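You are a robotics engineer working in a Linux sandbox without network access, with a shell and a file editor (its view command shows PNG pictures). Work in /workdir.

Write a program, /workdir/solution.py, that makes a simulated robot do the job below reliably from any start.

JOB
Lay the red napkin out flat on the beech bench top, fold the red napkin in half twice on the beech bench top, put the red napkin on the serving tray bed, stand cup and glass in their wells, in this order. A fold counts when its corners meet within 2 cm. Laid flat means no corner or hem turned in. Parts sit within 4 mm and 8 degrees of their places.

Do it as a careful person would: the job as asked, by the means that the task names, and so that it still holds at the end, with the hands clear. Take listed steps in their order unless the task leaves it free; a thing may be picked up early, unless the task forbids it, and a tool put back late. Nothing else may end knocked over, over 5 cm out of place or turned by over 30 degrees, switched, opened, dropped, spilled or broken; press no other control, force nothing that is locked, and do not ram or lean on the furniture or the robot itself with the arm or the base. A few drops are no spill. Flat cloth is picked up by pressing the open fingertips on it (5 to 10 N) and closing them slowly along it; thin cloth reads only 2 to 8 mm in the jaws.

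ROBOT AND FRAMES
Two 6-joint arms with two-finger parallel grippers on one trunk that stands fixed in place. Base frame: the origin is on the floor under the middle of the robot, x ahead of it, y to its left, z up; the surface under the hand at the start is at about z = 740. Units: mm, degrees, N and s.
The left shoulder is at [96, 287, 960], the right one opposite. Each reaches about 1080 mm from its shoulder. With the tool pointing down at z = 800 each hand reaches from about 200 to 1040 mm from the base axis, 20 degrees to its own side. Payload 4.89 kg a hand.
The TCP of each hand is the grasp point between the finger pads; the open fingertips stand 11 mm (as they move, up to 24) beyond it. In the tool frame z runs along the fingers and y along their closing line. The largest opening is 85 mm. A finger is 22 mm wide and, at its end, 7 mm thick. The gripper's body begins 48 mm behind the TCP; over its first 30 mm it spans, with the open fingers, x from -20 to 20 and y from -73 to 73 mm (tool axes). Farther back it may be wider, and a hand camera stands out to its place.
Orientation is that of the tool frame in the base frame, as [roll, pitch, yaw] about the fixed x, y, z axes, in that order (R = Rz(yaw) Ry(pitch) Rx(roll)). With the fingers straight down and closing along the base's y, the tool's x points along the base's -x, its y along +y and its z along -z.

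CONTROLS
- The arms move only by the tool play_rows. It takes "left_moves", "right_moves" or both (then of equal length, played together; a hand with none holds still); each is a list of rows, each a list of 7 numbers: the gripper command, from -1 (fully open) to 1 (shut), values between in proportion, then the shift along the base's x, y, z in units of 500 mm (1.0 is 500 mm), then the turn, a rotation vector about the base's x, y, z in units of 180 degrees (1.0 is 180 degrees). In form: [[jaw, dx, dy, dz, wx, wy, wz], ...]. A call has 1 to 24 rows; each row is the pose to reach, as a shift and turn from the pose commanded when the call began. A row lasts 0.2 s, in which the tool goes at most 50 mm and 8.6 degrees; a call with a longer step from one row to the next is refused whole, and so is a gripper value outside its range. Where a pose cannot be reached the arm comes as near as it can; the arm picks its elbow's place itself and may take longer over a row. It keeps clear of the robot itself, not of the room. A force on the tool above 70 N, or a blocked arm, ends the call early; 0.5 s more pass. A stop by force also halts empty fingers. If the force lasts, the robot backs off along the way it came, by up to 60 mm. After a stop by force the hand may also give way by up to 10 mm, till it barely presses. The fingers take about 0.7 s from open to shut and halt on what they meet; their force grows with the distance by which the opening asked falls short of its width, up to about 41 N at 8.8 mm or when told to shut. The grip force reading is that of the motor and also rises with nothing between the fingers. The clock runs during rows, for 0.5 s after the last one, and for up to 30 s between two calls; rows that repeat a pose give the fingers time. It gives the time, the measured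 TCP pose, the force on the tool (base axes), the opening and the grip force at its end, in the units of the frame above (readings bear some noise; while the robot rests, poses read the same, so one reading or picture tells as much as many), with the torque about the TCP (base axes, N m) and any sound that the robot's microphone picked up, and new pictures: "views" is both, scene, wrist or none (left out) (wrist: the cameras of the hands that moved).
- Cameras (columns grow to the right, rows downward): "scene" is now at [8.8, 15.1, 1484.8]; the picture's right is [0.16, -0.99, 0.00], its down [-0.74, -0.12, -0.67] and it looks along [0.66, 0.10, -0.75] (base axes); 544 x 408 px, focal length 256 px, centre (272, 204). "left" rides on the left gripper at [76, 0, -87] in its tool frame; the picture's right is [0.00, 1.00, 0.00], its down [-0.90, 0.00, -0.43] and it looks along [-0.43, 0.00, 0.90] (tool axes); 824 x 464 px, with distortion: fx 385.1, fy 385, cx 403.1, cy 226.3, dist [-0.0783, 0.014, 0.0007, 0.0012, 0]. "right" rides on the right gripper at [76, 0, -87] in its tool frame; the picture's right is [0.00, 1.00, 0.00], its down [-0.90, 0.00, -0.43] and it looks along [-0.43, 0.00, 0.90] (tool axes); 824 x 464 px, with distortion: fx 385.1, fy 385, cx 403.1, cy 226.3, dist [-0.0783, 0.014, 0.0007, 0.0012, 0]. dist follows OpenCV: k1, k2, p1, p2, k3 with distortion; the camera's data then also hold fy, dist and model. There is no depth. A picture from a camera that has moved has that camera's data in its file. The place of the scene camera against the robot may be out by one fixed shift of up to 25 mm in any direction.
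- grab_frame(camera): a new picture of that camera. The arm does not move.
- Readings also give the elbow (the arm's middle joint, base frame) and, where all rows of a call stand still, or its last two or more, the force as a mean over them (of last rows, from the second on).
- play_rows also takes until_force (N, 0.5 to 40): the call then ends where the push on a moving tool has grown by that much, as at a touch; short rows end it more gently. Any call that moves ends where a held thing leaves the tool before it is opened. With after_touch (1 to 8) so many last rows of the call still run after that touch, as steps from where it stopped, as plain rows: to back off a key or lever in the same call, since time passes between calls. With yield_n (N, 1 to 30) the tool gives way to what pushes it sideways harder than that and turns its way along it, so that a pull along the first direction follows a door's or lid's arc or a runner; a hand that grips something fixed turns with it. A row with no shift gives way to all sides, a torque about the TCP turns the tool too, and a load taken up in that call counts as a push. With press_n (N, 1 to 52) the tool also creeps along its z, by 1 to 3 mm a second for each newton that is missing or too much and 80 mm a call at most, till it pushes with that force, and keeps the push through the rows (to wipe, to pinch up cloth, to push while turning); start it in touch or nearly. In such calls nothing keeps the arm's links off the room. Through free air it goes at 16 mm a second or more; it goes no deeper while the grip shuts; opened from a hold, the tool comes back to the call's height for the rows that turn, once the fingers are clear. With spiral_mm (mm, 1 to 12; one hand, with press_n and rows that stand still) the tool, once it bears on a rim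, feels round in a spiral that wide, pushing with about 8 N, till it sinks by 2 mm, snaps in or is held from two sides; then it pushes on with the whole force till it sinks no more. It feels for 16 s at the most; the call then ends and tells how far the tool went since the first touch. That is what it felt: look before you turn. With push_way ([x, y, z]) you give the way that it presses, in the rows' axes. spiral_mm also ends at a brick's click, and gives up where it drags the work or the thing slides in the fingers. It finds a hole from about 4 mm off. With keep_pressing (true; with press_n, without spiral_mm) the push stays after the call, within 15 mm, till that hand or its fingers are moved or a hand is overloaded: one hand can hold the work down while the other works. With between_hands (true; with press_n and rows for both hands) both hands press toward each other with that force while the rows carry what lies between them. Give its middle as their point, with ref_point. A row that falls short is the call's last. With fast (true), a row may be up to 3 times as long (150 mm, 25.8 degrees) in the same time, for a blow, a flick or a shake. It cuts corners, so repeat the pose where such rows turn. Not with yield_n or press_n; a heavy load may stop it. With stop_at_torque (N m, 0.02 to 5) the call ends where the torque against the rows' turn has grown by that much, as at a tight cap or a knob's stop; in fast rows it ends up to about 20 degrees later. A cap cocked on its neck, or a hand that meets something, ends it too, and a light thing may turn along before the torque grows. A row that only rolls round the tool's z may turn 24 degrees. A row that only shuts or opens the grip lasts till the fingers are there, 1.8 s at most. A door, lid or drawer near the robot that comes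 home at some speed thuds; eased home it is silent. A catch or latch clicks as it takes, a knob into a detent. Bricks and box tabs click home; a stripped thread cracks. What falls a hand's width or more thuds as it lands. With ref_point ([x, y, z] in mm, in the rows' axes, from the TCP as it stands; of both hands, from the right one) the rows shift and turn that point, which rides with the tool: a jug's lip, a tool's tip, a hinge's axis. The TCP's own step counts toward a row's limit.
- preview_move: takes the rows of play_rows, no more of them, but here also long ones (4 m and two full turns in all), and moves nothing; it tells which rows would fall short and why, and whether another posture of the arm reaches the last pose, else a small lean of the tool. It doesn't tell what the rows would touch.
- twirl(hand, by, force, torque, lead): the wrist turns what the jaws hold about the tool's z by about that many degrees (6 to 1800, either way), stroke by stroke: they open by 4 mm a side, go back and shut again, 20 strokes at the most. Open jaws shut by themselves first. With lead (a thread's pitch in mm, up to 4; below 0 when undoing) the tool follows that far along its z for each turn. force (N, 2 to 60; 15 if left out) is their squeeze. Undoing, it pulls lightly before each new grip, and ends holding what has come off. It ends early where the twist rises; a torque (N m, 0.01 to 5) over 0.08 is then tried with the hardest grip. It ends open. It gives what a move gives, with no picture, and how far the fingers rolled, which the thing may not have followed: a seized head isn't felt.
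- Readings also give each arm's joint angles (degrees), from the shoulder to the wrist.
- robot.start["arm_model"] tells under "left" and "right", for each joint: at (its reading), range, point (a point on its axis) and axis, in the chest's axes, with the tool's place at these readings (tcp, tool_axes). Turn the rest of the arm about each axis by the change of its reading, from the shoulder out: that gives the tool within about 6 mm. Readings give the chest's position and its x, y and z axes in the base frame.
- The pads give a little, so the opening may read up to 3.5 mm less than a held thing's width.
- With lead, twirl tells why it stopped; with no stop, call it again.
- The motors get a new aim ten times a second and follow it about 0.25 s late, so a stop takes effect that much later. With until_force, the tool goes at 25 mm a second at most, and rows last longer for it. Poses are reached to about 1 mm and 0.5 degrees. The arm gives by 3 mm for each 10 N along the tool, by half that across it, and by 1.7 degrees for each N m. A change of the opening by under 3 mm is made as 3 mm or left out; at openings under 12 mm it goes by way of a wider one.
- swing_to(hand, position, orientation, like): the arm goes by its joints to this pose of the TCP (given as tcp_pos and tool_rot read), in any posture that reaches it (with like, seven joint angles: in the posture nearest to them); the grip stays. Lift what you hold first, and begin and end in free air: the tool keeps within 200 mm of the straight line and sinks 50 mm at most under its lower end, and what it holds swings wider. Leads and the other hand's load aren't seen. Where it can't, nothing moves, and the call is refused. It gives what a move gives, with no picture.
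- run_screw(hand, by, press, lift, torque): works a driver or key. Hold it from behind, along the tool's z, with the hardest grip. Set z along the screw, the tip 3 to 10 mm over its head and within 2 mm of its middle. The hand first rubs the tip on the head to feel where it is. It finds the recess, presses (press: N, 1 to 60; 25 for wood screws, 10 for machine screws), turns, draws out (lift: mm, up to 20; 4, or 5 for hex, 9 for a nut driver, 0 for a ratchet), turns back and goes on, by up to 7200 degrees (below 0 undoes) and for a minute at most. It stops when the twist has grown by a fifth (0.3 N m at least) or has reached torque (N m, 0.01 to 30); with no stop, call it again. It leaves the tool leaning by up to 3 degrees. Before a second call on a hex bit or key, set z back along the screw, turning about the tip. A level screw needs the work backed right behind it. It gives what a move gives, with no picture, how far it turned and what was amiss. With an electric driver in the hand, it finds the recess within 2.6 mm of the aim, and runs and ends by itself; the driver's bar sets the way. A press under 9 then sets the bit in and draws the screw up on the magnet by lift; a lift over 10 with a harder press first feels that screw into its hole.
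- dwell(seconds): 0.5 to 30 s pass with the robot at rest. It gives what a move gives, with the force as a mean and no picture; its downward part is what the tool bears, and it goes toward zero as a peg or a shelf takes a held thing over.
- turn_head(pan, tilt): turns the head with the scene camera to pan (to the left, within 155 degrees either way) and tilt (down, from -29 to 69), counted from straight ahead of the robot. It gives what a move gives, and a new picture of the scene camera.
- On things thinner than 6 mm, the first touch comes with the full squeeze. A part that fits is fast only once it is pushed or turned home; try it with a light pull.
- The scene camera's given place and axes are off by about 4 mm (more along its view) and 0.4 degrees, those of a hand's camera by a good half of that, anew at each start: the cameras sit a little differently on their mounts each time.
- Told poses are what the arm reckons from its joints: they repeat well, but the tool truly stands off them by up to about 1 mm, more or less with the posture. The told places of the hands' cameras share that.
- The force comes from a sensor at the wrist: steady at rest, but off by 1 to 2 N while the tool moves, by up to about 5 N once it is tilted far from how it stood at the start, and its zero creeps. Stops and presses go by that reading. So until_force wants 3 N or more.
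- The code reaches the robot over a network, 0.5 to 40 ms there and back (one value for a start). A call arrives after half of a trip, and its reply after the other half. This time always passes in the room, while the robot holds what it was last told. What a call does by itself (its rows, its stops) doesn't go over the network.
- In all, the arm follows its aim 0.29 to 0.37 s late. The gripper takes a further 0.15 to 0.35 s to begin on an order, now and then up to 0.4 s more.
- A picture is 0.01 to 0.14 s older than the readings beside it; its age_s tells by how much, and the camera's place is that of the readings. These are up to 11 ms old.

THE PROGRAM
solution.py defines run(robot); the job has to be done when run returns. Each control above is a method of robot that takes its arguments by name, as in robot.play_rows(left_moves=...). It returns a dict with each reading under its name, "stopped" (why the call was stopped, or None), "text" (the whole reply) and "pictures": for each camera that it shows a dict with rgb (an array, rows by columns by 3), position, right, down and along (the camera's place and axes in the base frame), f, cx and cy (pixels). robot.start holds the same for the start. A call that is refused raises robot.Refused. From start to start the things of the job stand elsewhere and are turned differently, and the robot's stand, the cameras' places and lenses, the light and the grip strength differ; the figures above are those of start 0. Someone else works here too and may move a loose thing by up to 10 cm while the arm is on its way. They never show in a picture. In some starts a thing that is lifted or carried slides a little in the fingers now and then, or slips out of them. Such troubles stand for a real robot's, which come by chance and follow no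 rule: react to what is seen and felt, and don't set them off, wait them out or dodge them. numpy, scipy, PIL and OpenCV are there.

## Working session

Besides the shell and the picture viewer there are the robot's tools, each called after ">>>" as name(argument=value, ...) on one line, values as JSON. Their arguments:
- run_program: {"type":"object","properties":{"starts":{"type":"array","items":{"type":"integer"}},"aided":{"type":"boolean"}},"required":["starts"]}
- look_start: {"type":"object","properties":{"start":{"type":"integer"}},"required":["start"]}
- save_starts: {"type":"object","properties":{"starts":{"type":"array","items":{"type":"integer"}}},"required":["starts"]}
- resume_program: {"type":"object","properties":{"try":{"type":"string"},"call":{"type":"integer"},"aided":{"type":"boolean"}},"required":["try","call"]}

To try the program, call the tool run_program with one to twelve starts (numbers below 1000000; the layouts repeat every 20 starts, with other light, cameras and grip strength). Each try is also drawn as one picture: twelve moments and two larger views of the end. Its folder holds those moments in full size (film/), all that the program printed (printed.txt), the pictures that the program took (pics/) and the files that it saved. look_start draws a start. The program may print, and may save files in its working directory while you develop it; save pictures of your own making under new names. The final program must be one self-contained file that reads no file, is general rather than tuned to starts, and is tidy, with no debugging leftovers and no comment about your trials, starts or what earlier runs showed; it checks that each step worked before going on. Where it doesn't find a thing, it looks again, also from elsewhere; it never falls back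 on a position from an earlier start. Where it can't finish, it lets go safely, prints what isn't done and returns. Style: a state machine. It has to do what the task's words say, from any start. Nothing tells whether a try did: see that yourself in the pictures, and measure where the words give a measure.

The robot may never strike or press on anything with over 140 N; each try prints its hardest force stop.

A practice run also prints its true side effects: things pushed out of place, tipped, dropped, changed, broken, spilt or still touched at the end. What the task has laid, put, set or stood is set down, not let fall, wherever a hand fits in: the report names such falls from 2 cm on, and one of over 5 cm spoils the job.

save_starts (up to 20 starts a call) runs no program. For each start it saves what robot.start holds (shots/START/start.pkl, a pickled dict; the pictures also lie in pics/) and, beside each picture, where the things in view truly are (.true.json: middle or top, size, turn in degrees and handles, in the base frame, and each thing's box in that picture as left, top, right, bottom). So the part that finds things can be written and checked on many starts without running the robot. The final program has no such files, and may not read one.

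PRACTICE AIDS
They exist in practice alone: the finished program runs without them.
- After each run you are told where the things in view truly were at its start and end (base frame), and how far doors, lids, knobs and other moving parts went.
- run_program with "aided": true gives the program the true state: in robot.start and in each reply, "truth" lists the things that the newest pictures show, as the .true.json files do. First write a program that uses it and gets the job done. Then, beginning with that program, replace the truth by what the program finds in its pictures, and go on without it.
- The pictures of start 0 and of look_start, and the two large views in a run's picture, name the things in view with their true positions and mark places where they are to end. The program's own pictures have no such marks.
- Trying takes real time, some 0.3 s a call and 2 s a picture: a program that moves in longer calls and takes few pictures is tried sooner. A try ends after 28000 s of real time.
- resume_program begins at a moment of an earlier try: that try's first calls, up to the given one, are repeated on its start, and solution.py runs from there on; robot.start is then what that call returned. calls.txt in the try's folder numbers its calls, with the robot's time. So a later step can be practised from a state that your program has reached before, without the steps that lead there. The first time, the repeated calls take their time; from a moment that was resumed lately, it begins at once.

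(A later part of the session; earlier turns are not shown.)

```bash
cd /workdir; cat src/c_plan.py
```

```text
# ------------------------------------------------------------------ planning

class Layout:
    """What stands where on the bench."""

    def __init__(self, bench, tray, vessels):
        self.bench, self.tray, self.vessels = bench, tray, vessels

    def room(self, xy, bare=True):
        """How far the points keep from the bench's edges, the vessels and, if bare, the tray."""
        rooms = [self.bench.depth(xy)]
        rooms += [np.linalg.norm(xy - v.xy, axis=-1) - 110 for v in self.vessels]
        return np.min(rooms + [self.tray.distance(xy)] * bare, axis=0)

    def level(self, xy):
        return Tray.HEIGHT if self.tray.distance(np.asarray(xy[:2])) < 25 else 0.0

    def workplace(self):
        """The middle of the free square, big enough for the open napkin, that suits both hands best."""
        centres = self.bench.grid(10.0).points()
        square = Grid.around((0, 0), 210, 35).points().reshape(-1, 2) + 17.5
        cover = centres[:, :, None] + square * (NAPKIN / 385)
        room = np.minimum(self.bench.depth(cover), self.tray.distance(cover) - 20).min(-1)
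        cost = np.linalg.norm(centres - (600, 0), axis=-1) + 20 * np.maximum(25 - room, 0)
        return centres[np.unravel_index(np.argmin(cost), cost.shape)]


class Lay:
    """A way to lay hanging cloth down: the hands sink while they draw it forward.

    path holds (distance forward, height), from the hanging pose on;
    the trailing edge comes to lie at the distance tail. A neat lay needs bare bench throughout
    and keeps the grips as they are; a rough one needs it only under the trailing edge."""

    def __init__(self, path, tail, width, neat):
        self.path, self.tail, self.width, self.neat = path, tail, width, neat
        self.half = (path[-1][0] - tail) / 2

    def room(self, layout, centre, forward, span):
        lengthwise, crosswise = np.mgrid[-1:1:9j, -1:1:9j].reshape(2, -1, 1)
        half_width = np.where(lengthwise > 0.5, max(self.width, span), self.width) / 2
        points = centre + lengthwise * (self.half + 12) * forward + crosswise * half_width * left_of(forward)
        bare = points if self.neat else points[lengthwise[:, 0] < -0.4]
        return min(layout.room(points, bare=False).min(), layout.room(bare).min())

    def laying(self, grips, centre, forward, turn):
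        """For each hand the poses from the hanging one to the last."""
        ways = {}
        for h, p in grips.items():
            origin = centre - (self.half + self.tail) * forward + turned(p[:2] - middle_of(grips), turn)
            ways[h] = [within_reach(h, pose(origin + s * forward, z, p[3] + turn)) for s, z in self.path]
            if not self.neat:
                for q in ways[h]:
                    q[3] = np.clip(q[3], *Arm(h, q).azimuth + np.array([-150, 150]))
        return ways

    @staticmethod
    def lifting(grips, hanging, turn):
        """The poses that raise the cloth and carry it, with the hands' distance kept, to where it hangs."""
        count = 1 + int(abs(turn) / 15) * (len(grips) - 1)
        ways = {}
        for h, p in grips.items():
            ways[h] = [within_reach(h, at_height(p, 100))]
            first, last = ways[h][-1], hanging[h]
            arm_first, arm_last = p[:2] - middle_of(grips), last[:2] - middle_of(hanging)
            for t in np.arange(1, count + 1) / count:
                bow = turned((1 - t) * arm_first + t * turned(arm_last, -turn), t * turn)
                bow -= (1 - t) * arm_first + t * arm_last
                ways[h].append(within_reach(h, shifted(first + t * (last - first), bow)))
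        return ways

    def plan(self, layout, grips, start, forwards, preferred, check=None):
        """The best free place and direction, or None. forwards are the directions in which the cloth
        may be laid as it is held now, and preferred those that are liked for it in the end."""
        options, workplace = [], layout.workplace()
        span = np.ptp([p[:2] for p in grips.values()], axis=0)
        for angle in np.arange(-180, 180, 15.0):
            forward = heading(angle)
            turn = min((wrap(angle - now) for now in forwards), key=abs) if forwards else 0.0
            for offset in Grid.around((15, 15), 135, 30).points().reshape(-1, 2):
                room = self.room(layout, workplace + offset, forward, norm(span))
                if room > 5:
                    cost = (min(abs(wrap(angle - liked)) for liked in preferred) / 30 + norm(offset) / 100
                            + abs(turn) / 120 + max(25 - room, 0) / 25)
                    options.append([cost, workplace + offset, forward, turn])
        options = sorted(options, key=lambda option: option[0])[:250]
        for option in options:
            option.append(self.laying(grips, *option[1:]))
            option[0] += max(norm(p[4:]) for way in option[4].values() for p in way) / (8 if self.neat else 20)
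        for _, centre, forward, turn, laying in sorted(options, key=lambda option: option[0]):
            ends = {h: way[-1] for h, way in laying.items()}
            if not all(Arm(h, way[k]).is_possible() for h, way in laying.items() for k in (0, -1)):
                continue
            if check and not check(centre, forward, ends):
                continue
            lifting = self.lifting(grips, {h: way[0] for h, way in laying.items()}, turn)
            if Hands.is_free(start, {h: lifting[h] + laying[h] for h in grips}, step=70.0):
                return LayPlan(lifting, laying, centre, forward)
        return None


LayPlan = collections.namedtuple("LayPlan", "lifting laying centre forward")

FROM_A_HEAP = Lay(((0, 400), (30, 345), (350, 30), (400, 10)), tail=45, width=330, neat=False)
FROM_A_HEM = Lay(((0, 365), (25, 328), (333, 30), (368, 6)), tail=35, width=355, neat=True)


class EdgeLay:
    """A way to lay doubled cloth down without a landing, which would tuck its corners under:
    it is let down before the bench's near edge and drawn over that."""
    LENGTH, TILT = NAPKIN / 2, 20.0

    def __init__(self, width):
        self.width = width

    @staticmethod
    def stance(grips, middle, height, turn, kept=0.0, tilt=0.0):
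        """The grips, turned together and with this share of their lean kept, at another place."""
        return {h: within_reach(h, pose(middle + turned(p[:2] - middle_of(grips), turn), height, p[3] + turn,
                                        kept * turned(p[4:], turn) - (tilt, 0))) for h, p in grips.items()}

    def ways(self, grips, edge, centre):
        first, hang, top = middle_of(grips), np.array([edge - 25, centre[1]]), self.LENGTH + 35
        turn = wrap(90 - bearing(grips["left"][:2] - grips["right"][:2]))
        last = centre + (self.LENGTH / 2, 0)
        lifting = [self.stance(grips, first, z, 0, kept=1) for z in (100, top)]
        lifting += [self.stance(grips, first + t * (hang - first), top, t * turn, kept=min(1, 2 - 2 * t))
                    for t in np.linspace(0, 1, 3 + int(abs(turn) / 15))[1:]]
        laying = [lifting[-1]] + [self.stance(grips, xy, z, turn, tilt=tilt) for xy, z, tilt in (
            (hang, 55, 0), (hang + (85, 0), 40, self.TILT), (last - (25, 0), 25, self.TILT), (last, 8, self.TILT))]
        return [{h: [stance[h] for stance in stances] for h in grips} for stances in (lifting, laying)]

    def plan(self, layout, grips, check):
        """The free place nearest to the edge and to the workplace that passes the check, or None."""
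        edge, workplace, options = layout.bench.low[0], layout.workplace(), []
        for margin, aside in itertools.product((45, 90, 135, 180), np.arange(-150, 151, 25)):
            centre = np.array([edge + margin + self.LENGTH / 2, workplace[1] + aside])
            swept = Grid((edge + 30, centre[1] - self.width / 2),
                         centre + (self.LENGTH / 2 + 30, self.width / 2 + 20), 20).points()
            room = layout.room(swept).min()
            if room > 5:
                options.append((margin + abs(aside) + 4 * max(25 - room, 0), centre))
        for _, centre in sorted(options, key=lambda option: option[0]):
            if check(centre):
                lifting, laying = self.ways(grips, edge, centre)
                if Hands.is_free(grips, {h: lifting[h] + laying[h] for h in grips}, step=70.0):
                    return LayPlan(lifting, laying, centre, np.array([1.0, 0.0]))
        return None


FIRST_FOLD, SECOND_FOLD = EdgeLay(NAPKIN + 10), EdgeLay(NAPKIN / 2 + 20)


def grip_at(hand, xy, yaw, lean=(0.0, 0.0)):
    """A pose with both fingertips on the bench, leaning along the jaws if the reach needs it; or None."""
    for swing in (0, 8, -8, 16, -16, 24, -24):
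        p = nearest_yaw(hand, pose(xy, 0, yaw, lean + swing * heading(yaw)))
        if all(Arm(hand, at_height(p, z)).is_possible() for z in (0, HOVER)) and Arm(hand, p).spare_reach() > 5:
            return p
    return None


def pairs_of_grips(a, b):
    """The ways in which the hands can stand at these two points, their jaws closing across the line between;
    where they stand close, they lean apart."""
    options = []
    for (left, right), turns in itertools.product(((a, b), (b, a)), itertools.product((0, 180), repeat=2)):
        inward = unit(right - left)
        for lean in (0, 6, 11, 16):
            grips = {"left": grip_at("left", left, bearing(inward) + turns[0], lean * inward),
                     "right": grip_at("right", right, bearing(-inward) + turns[1], -lean * inward)}
            room = clearance(*grips.values()) if all(p is not None for p in grips.values()) else 0
            if room > Hands.ROOM + 5:
                cost = (sum(norm(p[4:]) for p in grips.values()) / 8 + sum(turns) / 400
                        + (right[1] - left[1]) / 300 + max(60 - room, 0) / 60)
                options.append((cost, grips))
                break
    return [grips for _, grips in sorted(options, key=lambda option: option[0])]


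def way_between(a, b, allowed):
    """The shortest way from a to b, straight or with one bend, all of whose points are allowed; or None."""
    bends = np.vstack([(a + b) / 2, Grid((280, -500), (1000, 900), 25).points().reshape(-1, 2)])
    shares = np.linspace(0, 1, 30)[:, None, None]
    legs = np.concatenate([a + shares * (bends - a), bends + shares * (b - bends)])
    lengths = np.linalg.norm(bends - a, axis=1) + np.linalg.norm(bends - b, axis=1)
    lengths[~allowed(legs).all(0)] = np.inf
    return legs[:, np.argmin(lengths)] if np.isfinite(lengths.min()) else None


def tow_ways(layout, grip, centre):
    """Ways for the fingers that draw the folded napkin by one corner onto the tray's bed, best first.
    The napkin follows like a trailer, so each is a curve that ends along one of the bed's diagonals."""
    reach, facing = norm(grip - centre), unit(grip - centre)
    t = np.linspace(0, 1, 40)[:, None]
    weights = np.hstack([(1 - t) ** 3, 3 * t * (1 - t) ** 2, 3 * t * t * (1 - t), t ** 3])
    options = []
    for angle, first, last in itertools.product((45, 135, 225, 315), (80, 160, 300), (150, 250, 400, 550)):
        arriving, behind = heading(layout.tray.yaw + angle), 0.25 * reach
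        a, b = centre - behind * facing, layout.tray.at(Tray.BED) - (behind + 40) * arriving
        track = np.vstack([weights @ [a, a + first * facing, b - last * arriving, b],
                           b + np.outer([20, 40], arriving)])
        steps = np.gradient(track, axis=0)
        lengths = np.linalg.norm(steps, axis=1)
        angles = np.unwrap(np.arctan2(steps[:, 1], steps[:, 0]))
        angles[0] += np.radians(wrap(bearing(facing) - np.degrees(angles[0])))
        ahead = np.c_[np.cos(angles), np.sin(angles)]
        fingers = track + (behind + reach) * ahead
        sharpest = np.max(np.abs(np.gradient(angles)) / lengths)
        room = min(layout.room(track + behind * ahead, bare=False).min() - 70,
                   layout.room(fingers, bare=False).min())
        if room > 0 and sharpest < 1 / 25:
            options.append((lengths.sum() + 30000 * sharpest, fingers, np.degrees(angles - angles[0])))
    return [option[1:] for option in sorted(options, key=lambda option: option[0])]
```

```bash
cd /workdir; cat src/d_skills.py
```

```text
# ------------------------------------------------------------------ skills

class Worker:
    """What the robot can do with its eyes and hands; each skill checks its result or raises a Setback."""

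    def __init__(self, robot):
        self.hands = Hands(robot)
        self.cup, self.glass = Cup(), Glass()
        self.layout = self.napkin_xy = None
        self.laid_toward, self.doubted, self.misses = np.zeros(2), False, 0

    # --- looking

    def view(self, xy, height, hands=HANDS[::-1]):
        """A picture of xy from this height, taken by the free hand that gets most easily straight over it."""
        poses, options = self.hands.poses(), []
        stances = [(0, 0, 12), (0, 0, 0), (0, 0, 24), (12, 0, 0), (24, 0, -12), (36, 0, -24),
                   (0, 20, 12), (0, -20, 12), (12, 30, 0), (12, -30, 0)]
        for h in (h for h in hands if not self.hands.holding[h]):
            for yaw, (ahead, aside, back) in itertools.product(np.arange(-180, 180, 30), stances):
                over = xy - height * turned(np.tan(np.radians([ahead, aside])), yaw)
                p = nearest_yaw(h, looking_down(over, height, yaw, back), prefer=poses[h][3])
                if Arm(h, p).is_possible() and (not self.hands.holding[other(h)] or room_beside(h, p, poses) > 25):
                    cost = (norm(p[:3] - poses[h][:3]) + 5 * abs(p[3] - poses[h][3]) + 400 * hands.index(h)
                            + 20 * abs(back + ahead - 12) + 50 * np.hypot(ahead, aside))
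                    options.append((cost, h, p))
        for _, h, p in sorted(options, key=lambda option: option[0])[:40]:
            if self.hands.route({h: p}) is not None:
                self.hands.travel({h: p})
                return self.hands.picture(h)
        raise Setback("no place to look from")

    def see_napkin(self, around=None, height=430.0, cell=1.5):
        """The napkin's whole outline, from as many pictures as that takes."""
        aim = centre = self.napkin_xy if around is None else around
        pictures = []
        for _ in range(4):
            pictures.append(self.view(aim, height))
            cloth = Cloth(pictures, self.layout.bench, Grid.around(centre, 380, 3.0))
            centre, unseen = cloth.centre, cloth.unseen_edge()
            if len(unseen) < 3:
                self.napkin_xy = centre
                low, high = cloth.outline.min(0) - 60, cloth.outline.max(0) + 60
                return Cloth(pictures, self.layout.bench, Grid(low, high, cell))
            aim = unseen[np.argmin(cdist(unseen, unseen).sum(1))]
            aim = aim + 40 * unit(aim - centre)
        raise Setback("the napkin's outline was not seen all round")

    def locate(self, vessel, hands=HANDS[::-1]):
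        xy = vessel.trace(self.view(vessel.xy, vessel.floor + vessel.height + 200, hands), vessel.xy)
        if xy is None:
            vessel.xy = None
            raise Setback(f"the {vessel.name} is not where it was")
        vessel.xy = xy

    def locate_tray(self):
        """Looks down into the empty wells and brings the tray's place up to date."""
        tray, vessels = self.layout.tray, [v for v in self.layout.vessels if v.floor == 0]
        local = np.array([v.well for v in vessels])
        picture = self.view(tray.at(local.mean(0)), 250.0, ["left"])
        found = [v.trace_well(picture, tray.at(v.well)) for v in vessels]
        if any(xy is None for xy in found) or abs(norm(found[0] - found[-1]) - norm(local[0] - local[-1])) > 4:
            raise Setback("the tray is not where it was")
        yaw = bearing(found[0] - found[1]) - bearing(local[0] - local[1]) if len(found) > 1 else tray.yaw
        self.layout.tray = Tray(np.mean(found, axis=0) - turned(local.mean(0), yaw), yaw)
        log('tray', self.layout.tray.centre, round(yaw, 1), found)  #dev

    def calibrate(self, hand, xy, level, trace):
        """Finds how the camera sits on its mount, from a circle seen from opposite sides at two heights."""
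        heights = (level + 190, level + 340)
        for yaw in Arm(hand, pose(xy, 0, 0)).azimuth + np.array([-90, -70, -110, -50, -130]):
            poses = [looking_down(xy, z, yaw + turn) for z, turn in zip(heights + heights[::-1], (0, 0, 180, 180))]
            if all(Arm(hand, p).is_possible() for p in poses):
                break
        terms, found = [], []
        for p in poses:
            self.hands.travel({hand: p})
            self.hands.call("dwell", seconds=0.5)
            picture = self.hands.picture(hand)
            centre = trace(picture, xy)
            if centre is None:
                raise Setback("a round mark was lost from view")
            across, distance = picture.axes[:2, :2].T, picture.origin[2] - BENCH_Z - level
            terms.append(np.c_[np.eye(2), -across, -across * distance])
            found.append(centre)
        solution, *_ = np.linalg.lstsq(np.vstack(terms), np.hstack(found), rcond=None)
        misfit = np.abs(np.vstack(terms) @ solution - np.hstack(found)).max()
        log('calibrated', hand, solution[:4], solution[4:] * 57.3, 'misfit', round(misfit, 2))  #dev
        if misfit > 1.5:
            raise Setback("a round mark moved while it was measured")
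        self.hands.mounting[hand] = self.hands.mounting[hand] + solution[2:]
        return solution[:2]

    # --- cup and glass

    def vessel_grips(self, hand, vessel):
        """Upright grips round the rim, clear of the handle and of the other vessel, best first."""
        neighbour = self.cup if vessel is self.glass else self.glass
        apart, options = neighbour.xy - vessel.xy, []
        for yaw in np.arange(-180, 180, 15.0):
            p = nearest_yaw(hand, pose(vessel.xy, vessel.floor + vessel.height - 28, yaw))
            off_handle = 0 if vessel.handle is None else abs(wrap(yaw - vessel.handle, 180))
            fingers = np.outer([-60, 60], heading(yaw + 90))
            room = np.linalg.norm(fingers - apart, axis=1).min()
            arms = [Arm(hand, at_height(p, z)) for z in (height_of(p), Hands.TRAVEL_HEIGHT)]
            if off_handle < 45 and room > 55 and arms[1].spare_reach() > 4 and all(a.is_possible() for a in arms):
                cost = off_handle / 30 + max(110 - room, 0) / 20 + abs(p[3] - Arm(hand, p).azimuth) / 90
                options.append((cost, p))
        return [p for _, p in sorted(options, key=lambda option: option[0])]

    def carry_way(self, hand, vessel, goal, napkin):
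        """Points from the vessel to the goal that keep on the bench, clear of the other vessel and,
        unless it lies on the tray and there is no way round, of the napkin."""
        neighbour = self.cup if vessel is self.glass else self.glass
        off_cloth = napkin.grid.depth(~napkin.mask, border=False)

        def rooms(xy):
            reach = np.linalg.norm(xy - Arm.base_of(hand)[:2], axis=-1)
            return np.array([np.minimum(self.layout.bench.depth(xy) - 45, Arm.walls[1] - 195 - xy[..., 1]),
                             reach - 300, 880 - reach,
                             np.linalg.norm(xy - neighbour.xy, axis=-1) - 115,
                             napkin.grid.sample(off_cloth, xy, outside=999) - 65])

        least = np.minimum(rooms(np.array([vessel.xy, goal])).min(1) - 3, 0)
        for count in (5, 4)[:1 + int(self.layout.tray.distance(napkin.centre) < 0)]:
            way = way_between(vessel.xy, goal, lambda xy: (rooms(xy) >= least[:, None, None])[:count].all(0))
            if way is not None and np.linalg.norm(np.diff(way, axis=0), axis=1).sum() < norm(goal - vessel.xy) + 300:
                return way
        return None

    def parking_way(self, hand, vessel, napkin):
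        """A way for the left hand to a free spot off the workplace, or for the right hand to hand it over."""
        layout, workplace = self.layout, self.layout.workplace()
        neighbour = self.cup if vessel is self.glass else self.glass
        spots = layout.bench.grid(30.0).points().reshape(-1, 2)
        free = ((layout.bench.depth(spots) > 50) & (spots[:, 1] < Arm.walls[1] - 195) & (layout.tray.distance(spots) > 70)
                & (np.linalg.norm(spots - neighbour.xy, axis=1) > 135) & (cdist(spots, napkin.outline).min(1) > 90))
        for h in {hand, "left"}:
            free &= np.abs(np.linalg.norm(spots - Arm.base_of(h)[:2], axis=1) - 575) < 225
        cost = np.linalg.norm(spots - vessel.xy, axis=1)
        if hand == "left":
            bed, well = layout.tray.at(Tray.BED), layout.tray.at(vessel.well)
            to_well = np.linspace(spots, well, 12)
            cost = (np.linalg.norm(spots - well, axis=1)
                    + 2 * np.maximum(190 - np.linalg.norm(to_well - bed, axis=-1), 0).max(0)
                    + 3 * np.maximum(300 - cdist(spots, np.linspace(workplace, bed, 12)).min(1), 0)
                    + 4 * np.maximum(500 - np.linalg.norm(spots - workplace, axis=1), 0)
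                    + 4 * np.maximum(workplace[1] + 380 - spots[:, 1], 0))
        if norm(vessel.xy - Arm.base_of(hand)[:2]) > 850 or not self.vessel_grips(hand, vessel):
            return None
        spots = (spot for spot in spots[free][np.argsort(cost[free])] if all(
            Arm(h, pose(spot + (0, 15), z, 0)).is_possible() for h in {hand, "left"} for z in (15, 70, 130)))
        ways = (self.carry_way(hand, vessel, spot, napkin) for spot in itertools.islice(spots, 12))
        return next((way for way in ways if way is not None), None)

    def move_vessel(self, hand, vessel, way, floor):
        """Carries the vessel, just clear of what is under it, and sets it down on the floor at the way's end."""
        hands, goal = self.hands, way[-1]
        grip = next((p for p in self.vessel_grips(hand, vessel)
                     if hands.route({hand: shifted(p, up=55)}) is not None), None)
        if grip is None:
            raise Setback(f"no grip on the {vessel.name}")
        hands.travel({hand: shifted(grip, up=55)})
        seen = vessel.trace(hands.picture(hand), vessel.xy, strict=False)
        if seen is None or norm(seen - vessel.xy) > 8:
            raise Setback(f"the {vessel.name} has moved")
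        if hands.move({hand: [grip]}, step=5.0, until_force=8):
            raise Setback(f"the fingers met the {vessel.name} too early")
        hands.grip([hand], [2 * vessel.radius + 10] * 2 + [2 * vessel.radius - 7] * 4)
        show(hands, 'gripped ' + vessel.name)  #dev
        if abs(hands.gap(hand) - 2 * vessel.radius) > 5.5:
            raise Setback(f"the {vessel.name} was not gripped")
        hands.holding[hand] = vessel
        standing = height_of(grip) - vessel.floor
        tray = self.layout.tray
        ground = (Tray.HEIGHT + 12) * (tray.distance(way) < 160)
        heights = standing + 10 + ndimage.maximum_filter1d(ground, 3)
        swing = Arm(hand, pose(goal, 0, 0)).azimuth - Arm(hand, grip).azimuth
        swing = np.clip(grip[3], *grip[3] + swing + np.array([-25, 25])) - grip[3]
        poses = [pose(xy, z, grip[3] + swing * t) for xy, z, t in zip(way, heights, np.linspace(0, 1, len(way)))]
        stride = max(1, int(24 / np.linalg.norm(np.diff(way, axis=0), axis=1).max()))
        hands.move({hand: poses[:-1:stride] + poses[-1:]}, step=25.0)
        vessel.xy = goal
        self.set_down(hand, at_height(poses[-1], standing + floor), feel=floor > 0)
        vessel.floor = floor

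    def set_down(self, hand, goal, feel=False):
        """Lowers a held vessel until it bears; if that is too early, it feels for the well."""
        hands, vessel = self.hands, self.hands.holding[hand]
        carrying = hands.force(hand)[2]
        for _ in range(4):
            touched = hands.move({hand: [shifted(goal, up=-4)]}, step=2.5, short=True, until_force=4)
            show(hands, f'touched {touched} {hands.pose(hand)[2] - goal[2]:.1f} carrying {carrying}')  #dev
            if not touched or hands.pose(hand)[2] < goal[2] + 1 or hands.force(hand)[2] > carrying + 2.5:
                break
        if feel and hands.pose(hand)[2] > goal[2] + 3:
            hands.grip([hand], [hands.jaw[hand]] * 3, press_n=6, spiral_mm=4)
            show(hands, f'spiralled {hands.pose(hand)[2] - goal[2]:.1f}')  #dev
        hands.holding[hand] = None
        hands.grip([hand], [2 * vessel.radius + 8] * 2 + [OPEN - 5] * 2)
        hands.move({hand: [shifted(hands.pose(hand), up=55)]}, step=20.0, short=True)

    # --- cloth

    def pinch(self, grips, opening, force=7.0, expected=None):
        """Presses the open fingertips on the cloth and closes them slowly along it."""
        hands, names = self.hands, list(grips)
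        hands.travel({h: at_height(p, HOVER) for h, p in grips.items()}, gap=opening)
        self.confirm(names[-1], expected)
        hands.move({h: [at_height(p, 5 + 0.15 * norm(p[4:]) + self.layout.level(p))] for h, p in grips.items()},
                   step=25.0)
        closing = [*np.arange(opening - 5, 44, -5), *np.arange(min(opening - 10, 42), 11, -10)]
        hands.grip(names, [opening] * 5 + closing + [0] * 6, press_n=force)
        show(hands, 'pinched')  #dev
        hands.holding.update({h: "napkin" for h in names})
        if min(map(hands.gap, names)) < 1.0:
            self.release(names, opening)
            self.misses += 1
            raise Missed("the fingers closed on nothing")
        self.misses = 0

    def confirm(self, hand, expected):
        """Makes sure, just before touching it, that the napkin still lies as it was seen."""
        self.doubted = expected is not None and not self.doubted and expected.has_moved_in(self.hands.picture(hand))
        if self.doubted:
            raise Setback("the napkin has moved")

    def check_cloth_held(self):
        for h in HANDS:
            if self.hands.holding[h] == "napkin" and self.hands.gap(h) < 0.7:
                self.hands.holding[h] = None
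                raise Setback(f"the {h} hand has no cloth")

    def edge_grips(self, hand, xy, closing, poses, room=Hands.ROOM):
        """The grips that close along this direction at xy and keep clear of a hand that holds the cloth."""
        grips = [grip_at(hand, xy, bearing(closing) + turn) for turn in (90, -90)]
        grips = [p for p in grips if p is not None and (other(hand) not in poses or all(
            room_beside(hand, at_height(p, z), poses) > room for z in (0, Hands.TRAVEL_HEIGHT)))]
        return sorted(grips, key=lambda p: abs(p[3] - Arm(hand, p).azimuth) + 5 * norm(p[4:]))

    def slide(self, spot, shift, turn, level=0.0, expected=None):
        """Presses the open fingertips lightly on the cloth at this spot, and shifts and turns it with them."""
        hands, options = self.hands, []
        for h, yaw in itertools.product(HANDS, np.arange(-180, 180, 15)):
            grip = grip_at(h, spot, yaw)
            if grip is not None:
                way = [within_reach(h, pose(spot + share * shift, 0, grip[3] + part * turn))
                       for share, part in ((0.5, 0.0), (1.0, 1.0))]
                if all(Arm(h, p).is_possible() for p in way):
                    cost = 20 * sum(norm(p[4:]) for p in [grip] + way) + abs(grip[3] + turn / 2 - Arm(h, grip).azimuth)
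                    options.append((cost + norm(spot - Arm.base_of(h)[:2]) / 5, h, grip, way))
        for _, h, grip, way in sorted(options, key=lambda option: option[0]):
            goals = {h: at_height(grip, HOVER), other(h): Hands.REST[other(h)]}
            if hands.route(goals) is not None and hands.is_free(goals, {h: [grip] + way}):
                break
        else:
            raise Setback("the napkin is out of reach")
        hands.travel(goals, gap=64.0)
        self.confirm(h, expected)
        hands.move({h: [at_height(grip, level + 4)]}, step=25.0)
        hands.grip([h], [64.0] * 5, press_n=4)
        pressed = height_of(hands.pose(h))
        hands.move({h: [at_height(p, pressed) for p in way]}, step=20.0, press_n=4)
        hands.move({h: [at_height(hands.pose(h), HOVER)]}, short=True)
        self.napkin_xy = spot + shift + turned(self.napkin_xy - spot, turn)

    def sweep(self, corner, outward):
        """Brushes outward over a corner, just clear of flat cloth, so that what stands up is laid down."""
        for h in sorted(HANDS, key=lambda h: norm(corner - Arm.base_of(h)[:2])):
            for grip in self.edge_grips(h, corner + 12 * outward, outward, {}):
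                last = at_height(grip, 4 + 0.2 * norm(grip[4:]))
                first = shifted(last, -62 * outward)
                if self.hands.route({h: at_height(first, HOVER)}) is not None:
                    self.hands.travel({h: at_height(first, HOVER)}, gap=0.0)
                    self.hands.move({h: [first]}, step=25.0)
                    self.hands.move({h: [last, at_height(last, 30)]}, step=10.0)
                    return

    def lay(self, plan, taut=None, shaken=False):
        """Lifts the held cloth till it hangs, draws it out to the width taut and lays it down."""
        hands, laying = self.hands, plan.laying
        hands.move(plan.lifting, step=35.0)
        hands.call("dwell", seconds=1.0)
        self.check_cloth_held()
        truth(hands, 'hang')  #dev
        if taut:
            before = hands.poses()
            apart = before["left"][:2] - before["right"][:2]
            spread = unit(apart) * np.clip(taut - norm(apart), 0, 130) / 2
            if norm(spread) > 1:
                hands.move({h: [within_reach(h, shifted(before[h], SIDE[h] * spread))] for h in HANDS},
                           step=3.0, until_force=3.5)
                show(hands, f'stretched from {norm(apart):.0f} to {norm(hands.pose("left")[:2] - hands.pose("right")[:2]):.0f}')  #dev
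                laying = {h: [within_reach(h, shifted(p, hands.pose(h)[:2] - before[h][:2])) for p in way]
                          for h, way in laying.items()}
        if shaken:
            self.shake()
            hands.call("dwell", seconds=1.0)
            truth(hands, 'shaken')  #dev
        hands.move({h: [at_height(p, height_of(p) + self.layout.level(p) * (height_of(p) < 20)) for p in way[1:]]
                    for h, way in laying.items()}, step=25.0)
        self.check_cloth_held()
        self.napkin_xy, self.laid_toward = plan.centre, plan.forward

    def release(self, names, opening=34.0):
        """Opens the fingers and draws them back along themselves."""
        hands = self.hands
        for h in names:
            hands.holding[h] = None
        poses = {h: hands.pose(h) for h in names}
        hands.move({h: [shifted(p, up=6)] * 3 for h, p in poses.items()}, gap=opening, short=True)
        hands.move({h: [within_reach(h, p - np.r_[90 * tool_axes(p)[:, 2], 0, 0, 0])] for h, p in poses.items()},
                   short=True)

    def plan_pair(self, options, plan_lay):
        """The first of these pairs of grips that the hands get to and from which a lay can follow, with that lay."""
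        for grips in options:
            if self.hands.route({h: at_height(p, HOVER) for h, p in grips.items()}) is not None:
                plan = plan_lay(grips)
                if plan:
                    return grips, plan
        return None, None

    def shake(self):
        """Shakes the hanging cloth, so that what is folded into it falls out."""
        poses = self.hands.poses()
        ahead = left_of(unit(poses["right"][:2] - poses["left"][:2]))
        beats = V.get('beats', [(0, 70), (0, -10), (0, 70), (0, -10), (0, 70), (0, 0), (0, 0)])
        self.hands.play({h: [shifted(p, s * ahead, z) for s, z in beats] for h, p in poses.items()},
                        {h: [0.0] * len(beats) for h in HANDS}, fast=True)

    def let_go(self):
        """Sets down whatever is held and lifts the open hands clear."""
        hands = self.hands
        for step in [self.put_vessel_down, self.put_cloth_down] * 3:
            with contextlib.suppress(Setback):
                step()
        hands.holding = {h: None for h in HANDS}
        hands.grip(HANDS, [max(70.0, *hands.jaw.values())] * 3)
        low = {h: p for h, p in hands.poses().items() if height_of(p) < Hands.TRAVEL_HEIGHT - 10}
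        if low:
            hands.move({h: [within_reach(h, at_height(p, Hands.TRAVEL_HEIGHT))] for h, p in low.items()},
                       step=30.0, short=True)

    def put_vessel_down(self):
        for h, held in self.hands.holding.items():
            if isinstance(held, Vessel):
                held.xy = None
                self.set_down(h, at_height(self.hands.pose(h), held.height - 28))

    def put_cloth_down(self):
        hands = self.hands
        poses = {h: p for h, p in hands.poses().items() if hands.holding[h] == "napkin" and height_of(p) > 45}
        for share in (1.0, 0.5, 0.0)[:3 * bool(poses)]:
            inward = share * (self.layout.workplace() - middle_of(poses))
            ways = {h: [within_reach(h, at_height(shifted(p, inward), 25))] for h, p in poses.items()}
            if hands.is_free(hands.poses(), ways):
                return hands.move(ways, step=30.0)
```

```bash
cd /workdir; cat src/e_job.py; cat src/dev.py
```

```text
# ------------------------------------------------------------------ the state machine

class Job(Worker):
    """Each state is a method that does one step and returns the next state."""
    MOST_SETBACKS, MOST_STEPS = 14, 90

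    def __init__(self, robot):
        super().__init__(robot)
        self.calibrated = set()
        self.folds = self.relays = self.picks = self.pulls = 0
        self.napkin_served = False
        self.cloth = self.quad = self.plan = self.holder = self.closed_corner = None
        self.holds_corner = self.swept = False

    def run(self):
        state, setbacks = self.survey, 0
        for _ in range(self.MOST_STEPS):
            log('==', state.__name__, self.hands.reading['time_s'])  #dev
            if state.__name__ == V.get('stop') or self.hands.reading['time_s'] > V.get('limit', 2000) or setbacks > V.get('setbacks', 99): break  #dev
            try:
                state = state()
            except Setback as setback:
                print(f"{state.__name__}: {setback}")
                log('SETBACK', setback)  #dev
                setbacks += 1
                if isinstance(setback, Missed) and self.misses < 3:
                    state = state if any(self.hands.holding.values()) else self.look_at_napkin
                else:
                    state = self.recover
            if state is None or setbacks > self.MOST_SETBACKS:
                break
        self.finish()

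    def finish(self):
        try:
            self.let_go()
            self.hands.travel(Hands.REST)
        except Setback as setback:
            print(f"finish: {setback}")
        undone = [what for what, done in (
            ("fold the napkin twice", self.folds == 2), ("put the napkin on the tray", self.napkin_served),
            ("stand the cup in its well", self.cup.served), ("stand the glass in its well", self.glass.served))
            if not done]
        print("Not done: " + "; ".join(undone) if undone else "Done.")

    def recover(self):
        if "napkin" in self.hands.holding.values() and self.folds < 2:
            self.folds = 0
        self.misses = 0
        self.let_go()
        return self.survey

    def survey(self):
        """Looks over the whole bench with both hands and finds everything on it."""
        hands, pictures = self.hands, []
        for x, back in ((510, 25), (630, 0)):
            hands.travel({h: looking_down((x, y), 480, 0, back) for h, y in zip(HANDS, (450, -170))})
            pictures += [hands.picture(h) for h in HANDS]
        bench = self.layout.bench if self.layout else Bench(pictures)
        Arm.walls = bench.high
        self.layout = Layout(bench, Tray.find(pictures, bench), (self.cup, self.glass))
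        self.cloth = Cloth(pictures, bench, bench.grid(3.0))
        self.napkin_xy = self.cloth.centre
        grid = bench.grid(1.5)
        points = grid.points()
        allowed = ((bench.depth(points) > 15) * (self.cloth.grid.sample(np.float32(self.cloth.mask), points) < 0.5)
                   * np.where(self.layout.tray.distance(points) < 0, 0.7, 1.0))
        for vessel in (self.cup, self.glass):
            if vessel.xy is None:
                vessel.xy = vessel.search(pictures, grid, allowed)
                if vessel.xy is None:
                    raise Setback(f"the {vessel.name} was not found")
                vessel.parked = False
                vessel.floor = 0.0 if self.layout.tray.distance(vessel.xy) > 0 else 10.0
            allowed *= np.linalg.norm(points - vessel.xy, axis=-1) > 45
        log('layout', bench.low, bench.high, self.layout.tray.centre, self.layout.tray.yaw, self.cup.xy, self.glass.xy, self.napkin_xy, self.layout.workplace())  #dev
        return self.prepare

    def prepare(self):
        """Calibrates each hand's camera once, and then goes on with whatever is still to do."""
        glass = self.glass
        if "left" not in self.calibrated:
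            try:
                self.locate_tray()
            except Setback:
                self.layout.tray = Tray(self.layout.tray.centre, self.layout.tray.yaw + 180)
                self.locate_tray()
            self.calibrate("left", self.layout.tray.at(glass.well), Tray.HEIGHT, glass.trace_well)
            self.calibrated.add("left")
        if "right" not in self.calibrated:
            near, glass.xy = glass.xy, None
            glass.xy = self.calibrate("right", near, glass.height, glass.trace)
            self.calibrated.add("right")
        if self.napkin_served:
            return self.serve_vessel
        return self.clear_workplace

    def clear_workplace(self):
        """Stands the cup and the glass aside, where the left hand can fetch them later."""
        in_the_way = [v for v in self.layout.vessels
                      if not v.parked and (v.floor > 0 or norm(v.xy - self.layout.workplace()) < 480)]
        for vessel in sorted(in_the_way, key=lambda v: norm(v.xy - Arm.base_of("left")[:2])):
            self.locate(vessel)
            for hand in HANDS:
                way = self.parking_way(hand, vessel, self.cloth)
                if way is not None:
                    self.move_vessel(hand, vessel, way, 0.0)
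                    vessel.parked = hand == "left"
                    return self.clear_workplace
        if in_the_way:
            raise Setback("no way to stand the cup and the glass aside")
        return self.look_at_napkin

    def look_at_napkin(self):
        return (self.inspect, self.check_first_fold, self.check_second_fold)[self.folds]

    # --- laying the napkin flat

    def inspect(self):
        """Decides from the napkin's outline how to get it flat."""
        self.folds = 0
        self.cloth = self.see_napkin()
        quad = self.quad = Quad(self.cloth)
        share = quad.area / NAPKIN ** 2
        log('quad share', round(share, 3), 'sides', quad.sides, 'diag', quad.diagonals, 'blunt', quad.bluntness, 'dents', quad.dents, 'corners', quad.corners.round().tolist())  #dev
        self.heap = truth(self.hands, 'inspected', fresh=False)  #dev
        spread = (share > 0.93 and quad.sides.min() > NAPKIN - 20 and quad.dents.max() < 18
                  and self.layout.room(quad.corners).min() > 0)
        if spread and quad.bluntness.max() > 5 and not self.swept:
            return self.smooth_corners
        if spread and quad.bluntness.max() < 7:
            self.relays = 0
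            if self.pulls < 3 and (np.ptp(quad.diagonals) > 6 or quad.diagonals.min() < 1.4 * NAPKIN):
                return self.square_up
            return self.first_fold
        self.swept = False
        self.pulls = 0
        if share > 0.55 and self.relays < 4:
            return self.relay
        self.relays = 0
        return self.open_heap

    def heap_ends(self):
        oc = self.heap[:, :2]; e1 = unit(oc[3] - oc[0]); e2 = left_of(e1)  #dev
        names = dict(O=(0, 0), FL=(203, 68), FR=(251, 10), R=(150, -204), LL=(-32, -51))  #dev
        ends = []  #dev
        for n in V['first']:  #dev
            q = oc[0] + names[n][0] * e1 + names[n][1] * e2; o = self.cloth.outline; o = o[np.linalg.norm(o - q, axis=1) < 40]  #dev
            ends.append(o[np.argmax(o @ unit(q - self.cloth.centre))])  #dev
        return ends  #dev

    def open_heap(self):
        """Lifts the heap by the ends of one of its sides, shakes it out and lays it down."""
        cloth = self.cloth
        if self.picks == 0: a, b = self.heap_ends()  #dev
        else:  #dev
            a, b = max(((self.quad.tips[k], self.quad.tips[(k + 1) % 4]) for k in range(4)), key=lambda e: min(norm(e[0] - e[1]), 330) + 100 * unit((e[0] + e[1]) / 2 - cloth.centre) @ -self.laid_toward)  #dev
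        along = unit(b - a)
        inward = left_of(along) * np.sign(left_of(along) @ (cloth.centre - a))
        points = [cloth.border(end + way * 24 * along, inward) + 13 * inward for end, way in ((a, 1), (b, -1))]
        if self.picks == 0 and V['first'][0] == 'O': points[0] = a - 18 * cloth.outward(a)  #dev
        if self.picks == 0 and V['first'][0] == 'LL': points[0] = a - 15 * cloth.outward(a) + 8 * along  #dev
        upright = [grips for grips in pairs_of_grips(*points) if max(norm(p[4:]) for p in grips.values()) < 9]
        grips, plan = self.plan_pair(upright[:4], lambda grips: FROM_A_HEAP.plan(
            self.layout, grips, grips, [bearing(inward), bearing(-inward)], [0, 180]))
        if plan is None:
            spot = cloth.centre + 30 * unit(self.layout.workplace() - cloth.centre)
            self.slide(spot, self.layout.workplace() - cloth.centre, wrap(90 - bearing(along), 180), expected=cloth)
            return self.inspect
        log('heap ends', a, b, plan.centre, bearing(plan.forward), bearing(-inward))  #dev
        self.pinch(grips, 42, expected=cloth)
        self.picks += 1
        self.lay(plan, taut=V.get('taut') if self.picks == 1 else None, shaken=V.get('shake'))
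        self.release(HANDS, 46)
        return self.inspect

    def relay(self):
        """Takes the best hem by its ends, rather the one that trailed last, and lays the napkin down afresh, the same side up."""
        quad, inset, side = self.quad, 12.0, 42.0
        flaws = (quad.bluntness + np.roll(quad.bluntness, -1) + quad.dents / 2
                 + np.abs(quad.sides - NAPKIN) / 3)
        flaws -= [20 * left_of(quad.along(k)) @ self.laid_toward for k in range(4)]
        for k in np.argsort(flaws):
            along, inward = quad.along(k), left_of(quad.along(k))
            ends = [corner + way * (side + blunt) * along for corner, blunt, way in zip(
                (quad.corner(k), quad.corner(k + 1)), np.roll(np.maximum(quad.bluntness - 4, 0), -k), (1, -1))]
            shares = [(end - quad.corner(k)) @ along / quad.sides[k] for end in ends]
            points = [quad.on_side(k, share) + inset * inward for share in shares]
            grips, plan = self.plan_pair(pairs_of_grips(*points)[:4], lambda grips: FROM_A_HEM.plan(
                self.layout, grips, grips, [bearing(-inward)], [0, 180]))
            if plan:
                log('relay side', k, flaws, plan.centre, bearing(plan.forward))  #dev
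                self.pinch(grips, 40, expected=self.cloth)
                self.relays += 1
                self.lay(plan, taut=norm(points[0] - points[1]) + NAPKIN + 2 - quad.sides[k])
                self.release(HANDS, 40)
                return self.inspect
        return self.open_heap

    def smooth_corners(self):
        self.swept = True
        for corner in self.quad.corners[self.quad.bluntness > 5]:
            self.sweep(corner, unit(corner - self.quad.centre))
        return self.inspect

    def square_up(self):
        """Presses on the ends of the shorter diagonal and draws them apart."""
        self.pulls += 1
        hands, k = self.hands, int(np.argmin(self.quad.diagonals))
        a, b = self.quad.corner(k), self.quad.corner(k + 2)
        pull = np.clip(1.425 * NAPKIN - self.quad.diagonals[k], 5, 25)
        for grips in pairs_of_grips(a - 28 * unit(a - b), b + 28 * unit(a - b)):
            hover = {h: at_height(p, HOVER) for h, p in grips.items()}
            if hands.route(hover) is not None:
                hands.travel(hover, gap=0.0)
                self.confirm("right", self.cloth)
                hands.move({h: [at_height(p, 4)] for h, p in grips.items()}, step=25.0)
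                hands.grip(HANDS, [0] * 5, press_n=4)
                outward = unit(grips["left"][:2] - grips["right"][:2]) * pull / 2
                hands.move({h: [shifted(p, SIDE[h] * outward)] for h, p in hands.poses().items()}, step=2.0, press_n=4)
                hands.move({h: [at_height(p, HOVER)] for h, p in hands.poses().items()})
                break
        return self.inspect

    # --- folding

    def first_fold(self):
        """Lifts the napkin by the ends of a middle line, so that it hangs doubled, and lays it down."""
        quad, options = self.quad, []
        for k in sorted((0, 1), key=lambda k: -abs(quad.along(k)[0])):
            a, b = quad.on_side(k), quad.on_side(k + 2)
            options += pairs_of_grips(a + 14 * unit(b - a), b + 14 * unit(a - b))[:3]

        def allows_second(centre):
            return all(self.second_grips(centre + (87, aside), centre + (-87, aside)) for aside in (-12, 12))

        grips, plan = self.plan_pair(options, lambda grips: FIRST_FOLD.plan(self.layout, grips, allows_second))
        if plan is None:
            return self.relay
        log('F1 plan', plan.centre, grips)  #dev
        self.pinch(grips, 44, V.get('f1', 7.0), expected=self.cloth)
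        truth(self.hands, 'pinch1')  #dev
        self.lay(plan)
        self.release(HANDS, 30)
        self.folds = 1
        return self.check_first_fold

    @staticmethod
    def second_grips(spine, hems):
        """The left hand by the middle of the fold, the right one well inside the middle of the hems."""
        a, b = spine + V.get('ins', 18) * unit(hems - spine), hems + V.get('inh', 40) * unit(spine - hems)
        return [grips for grips in pairs_of_grips(a, b) if norm(grips["left"][:2] - a) < 1]

    def check_first_fold(self):
        self.cloth = self.see_napkin(height=380.0, cell=1.0)
        quad = self.quad = Quad(self.cloth)
        log('fold1 sides', quad.sides, 'blunt', quad.bluntness, 'dents', quad.dents, 'corners', quad.corners.round().tolist())  #dev
        truth(self.hands, 'FOLD1', fresh=False)  #dev
        return self.second_fold

    def second_fold(self):
        """Does the same across the doubled napkin, with a wide pinch that takes both layers."""
        quad, self.closed_corner = self.quad, heading(45)
        k = int(np.argmin([left_of(quad.along(k))[0] for k in range(4)]))

        def allows_towing(centre):
            return len(tow_ways(self.layout, centre + 100 * self.closed_corner, centre)) > 1

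        across, middle = left_of(unit(quad.along(k) - quad.along(k + 2))), (quad.corner(k + 2) + quad.corner(k + 3)) / 2
        spine, hems = (self.cloth.border(middle, way * across) for way in (1, -1))
        log('F2 line', spine, hems, bearing(quad.along(k)), bearing(-quad.along(k + 2)))  #dev
        grips, plan = self.plan_pair(self.second_grips(spine, hems),
                                     lambda grips: SECOND_FOLD.plan(self.layout, grips, allows_towing))
        if plan is None:
            raise Setback("no room for the second fold")
        log('F2 plan', plan.centre, grips)  #dev
        self.pinch(grips, V.get('op2', 76), V.get('f2', 5.0), expected=self.cloth)
        truth(self.hands, 'pinch2')  #dev
        [self.hands.picture(h) for h in HANDS]  #dev
        self.lay(plan)
        self.release(HANDS, 30)
        self.folds = 2
        return self.check_second_fold

    def check_second_fold(self):
        self.cloth = self.see_napkin(height=320.0, cell=1.0)
        quad = self.quad = Quad(self.cloth)
        log('fold2 sides', quad.sides, 'blunt', quad.bluntness, 'dents', quad.dents, 'corners', quad.corners.round().tolist())  #dev
        truth(self.hands, 'FOLD2', fresh=False)  #dev
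        return self.serve_napkin

    # --- serving

    def serve_napkin(self):
        """Draws the folded napkin onto the tray's bed by its closed corner."""
        hands, quad = self.hands, self.quad
        self.locate_tray()
        k = int(np.argmax(quad.corners @ self.closed_corner))
        facing = unit(quad.corner(k) - quad.centre)
        spot = quad.tips[k] - 22 * facing
        for (fingers, turns), side in itertools.product(tow_ways(self.layout, spot, quad.centre), (0, 180)):
            grip = grip_at("left", spot, bearing(facing) + side)
            if grip is None:
                continue
            way = [within_reach("left", pose(xy, 32, grip[3] + turn)) for xy, turn in zip(fingers, turns)]
            way = way[:-2] + [at_height(way[-2], 26), at_height(way[-1], 16)]
            if Hands.is_free({"left": grip, "right": Hands.REST["right"]}, {"left": way}):
                break
        else:
            raise Setback("no way onto the tray")
        hands.travel({"left": at_height(grip, Hands.TRAVEL_HEIGHT), "right": Hands.REST["right"]})
        self.pinch({"left": grip}, 56, expected=self.cloth)
        hands.move({"left": way}, step=25.0)
        self.check_cloth_held()
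        self.release(["left"], 56)
        self.napkin_xy, self.closed_corner = self.layout.tray.at(Tray.BED), heading(bearing(facing) + turns[-1])
        return self.check_served

    def check_served(self):
        self.cloth = self.see_napkin(height=320.0, cell=1.0)
        quad = self.quad = Quad(self.cloth)
        tray = self.layout.tray
        log('served off', quad.centre - tray.at(Tray.BED), 'turn', wrap(bearing(quad.along(0)) - tray.yaw, 90))  #dev
        truth(self.hands, 'SERVED', fresh=False)  #dev
        self.napkin_served = True
        return self.serve_vessel

    def serve_vessel(self):
        """Stands the cup, and then the glass, in its well."""
        vessel = next((v for v in (self.cup, self.glass) if not v.served), None)
        if vessel is None:
            return None
        if vessel.floor == 0:
            self.locate_tray()
        well = self.layout.tray.at(vessel.well)
        self.locate(vessel, ["left"])
        way = self.carry_way("left", vessel, well, self.cloth)
        if way is None:
            raise Setback(f"no way to carry the {vessel.name}")
        self.move_vessel("left", vessel, way, Tray.FLOOR)
        self.locate(vessel, ["left"])
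        log('vessel off', vessel.xy - well)  #dev
        vessel.served = norm(vessel.xy - well) < 3
        return self.serve_vessel


def run(robot):
    V.update(variant())  #dev
    Job(robot).run()
import os, json, time
V={}
def log(*a):
    with open('log.txt','a') as f, np.printoptions(precision=1,suppress=True,linewidth=200): print(*a,file=f)
def variant():
    d='/workdir/dev/q'
    for f in sorted(os.listdir(d)):
        if f.endswith('.todo'):
            try: os.rename(f'{d}/{f}',f'{d}/{f}.done')
            except OSError: continue
            v=json.load(open(f'{d}/{f}.done')); log('variant',v); return v
    return {}
def thing(H,name='red napkin'):
    tr=H.reading.get('truth')
    if tr is None: return None
    if isinstance(tr,dict): tr=tr['things']
    for t in tr:
        if t['name']==name: return t
def show(H,tag):
    L=H.reading
    log(tag,'t',L['time_s'],*[f"| {h[0]} {H.pose(h).round(1).tolist()} F{L[h+'_force']} gap {L[h+'_finger_gap']} ff {L[h+'_finger_force']}" for h in HANDS])
def truth(H,tag,fresh=True):
    if 'truth' not in H.reading: return
    if fresh: H.call('grab_frame',camera='scene')
    n=thing(H)
    if not n: log('T',tag,None); return
    oc=np.array(n['own_corners']); D=cdist(oc,oc)
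    log('T',tag,'t',H.reading['time_s'],oc.astype(int).tolist(),'open',n['lies_open'],'top',n['top_z'],'pairs',np.sort(D[np.triu_indices(4,1)])[[0,1,5]].round(1))
    return oc
```

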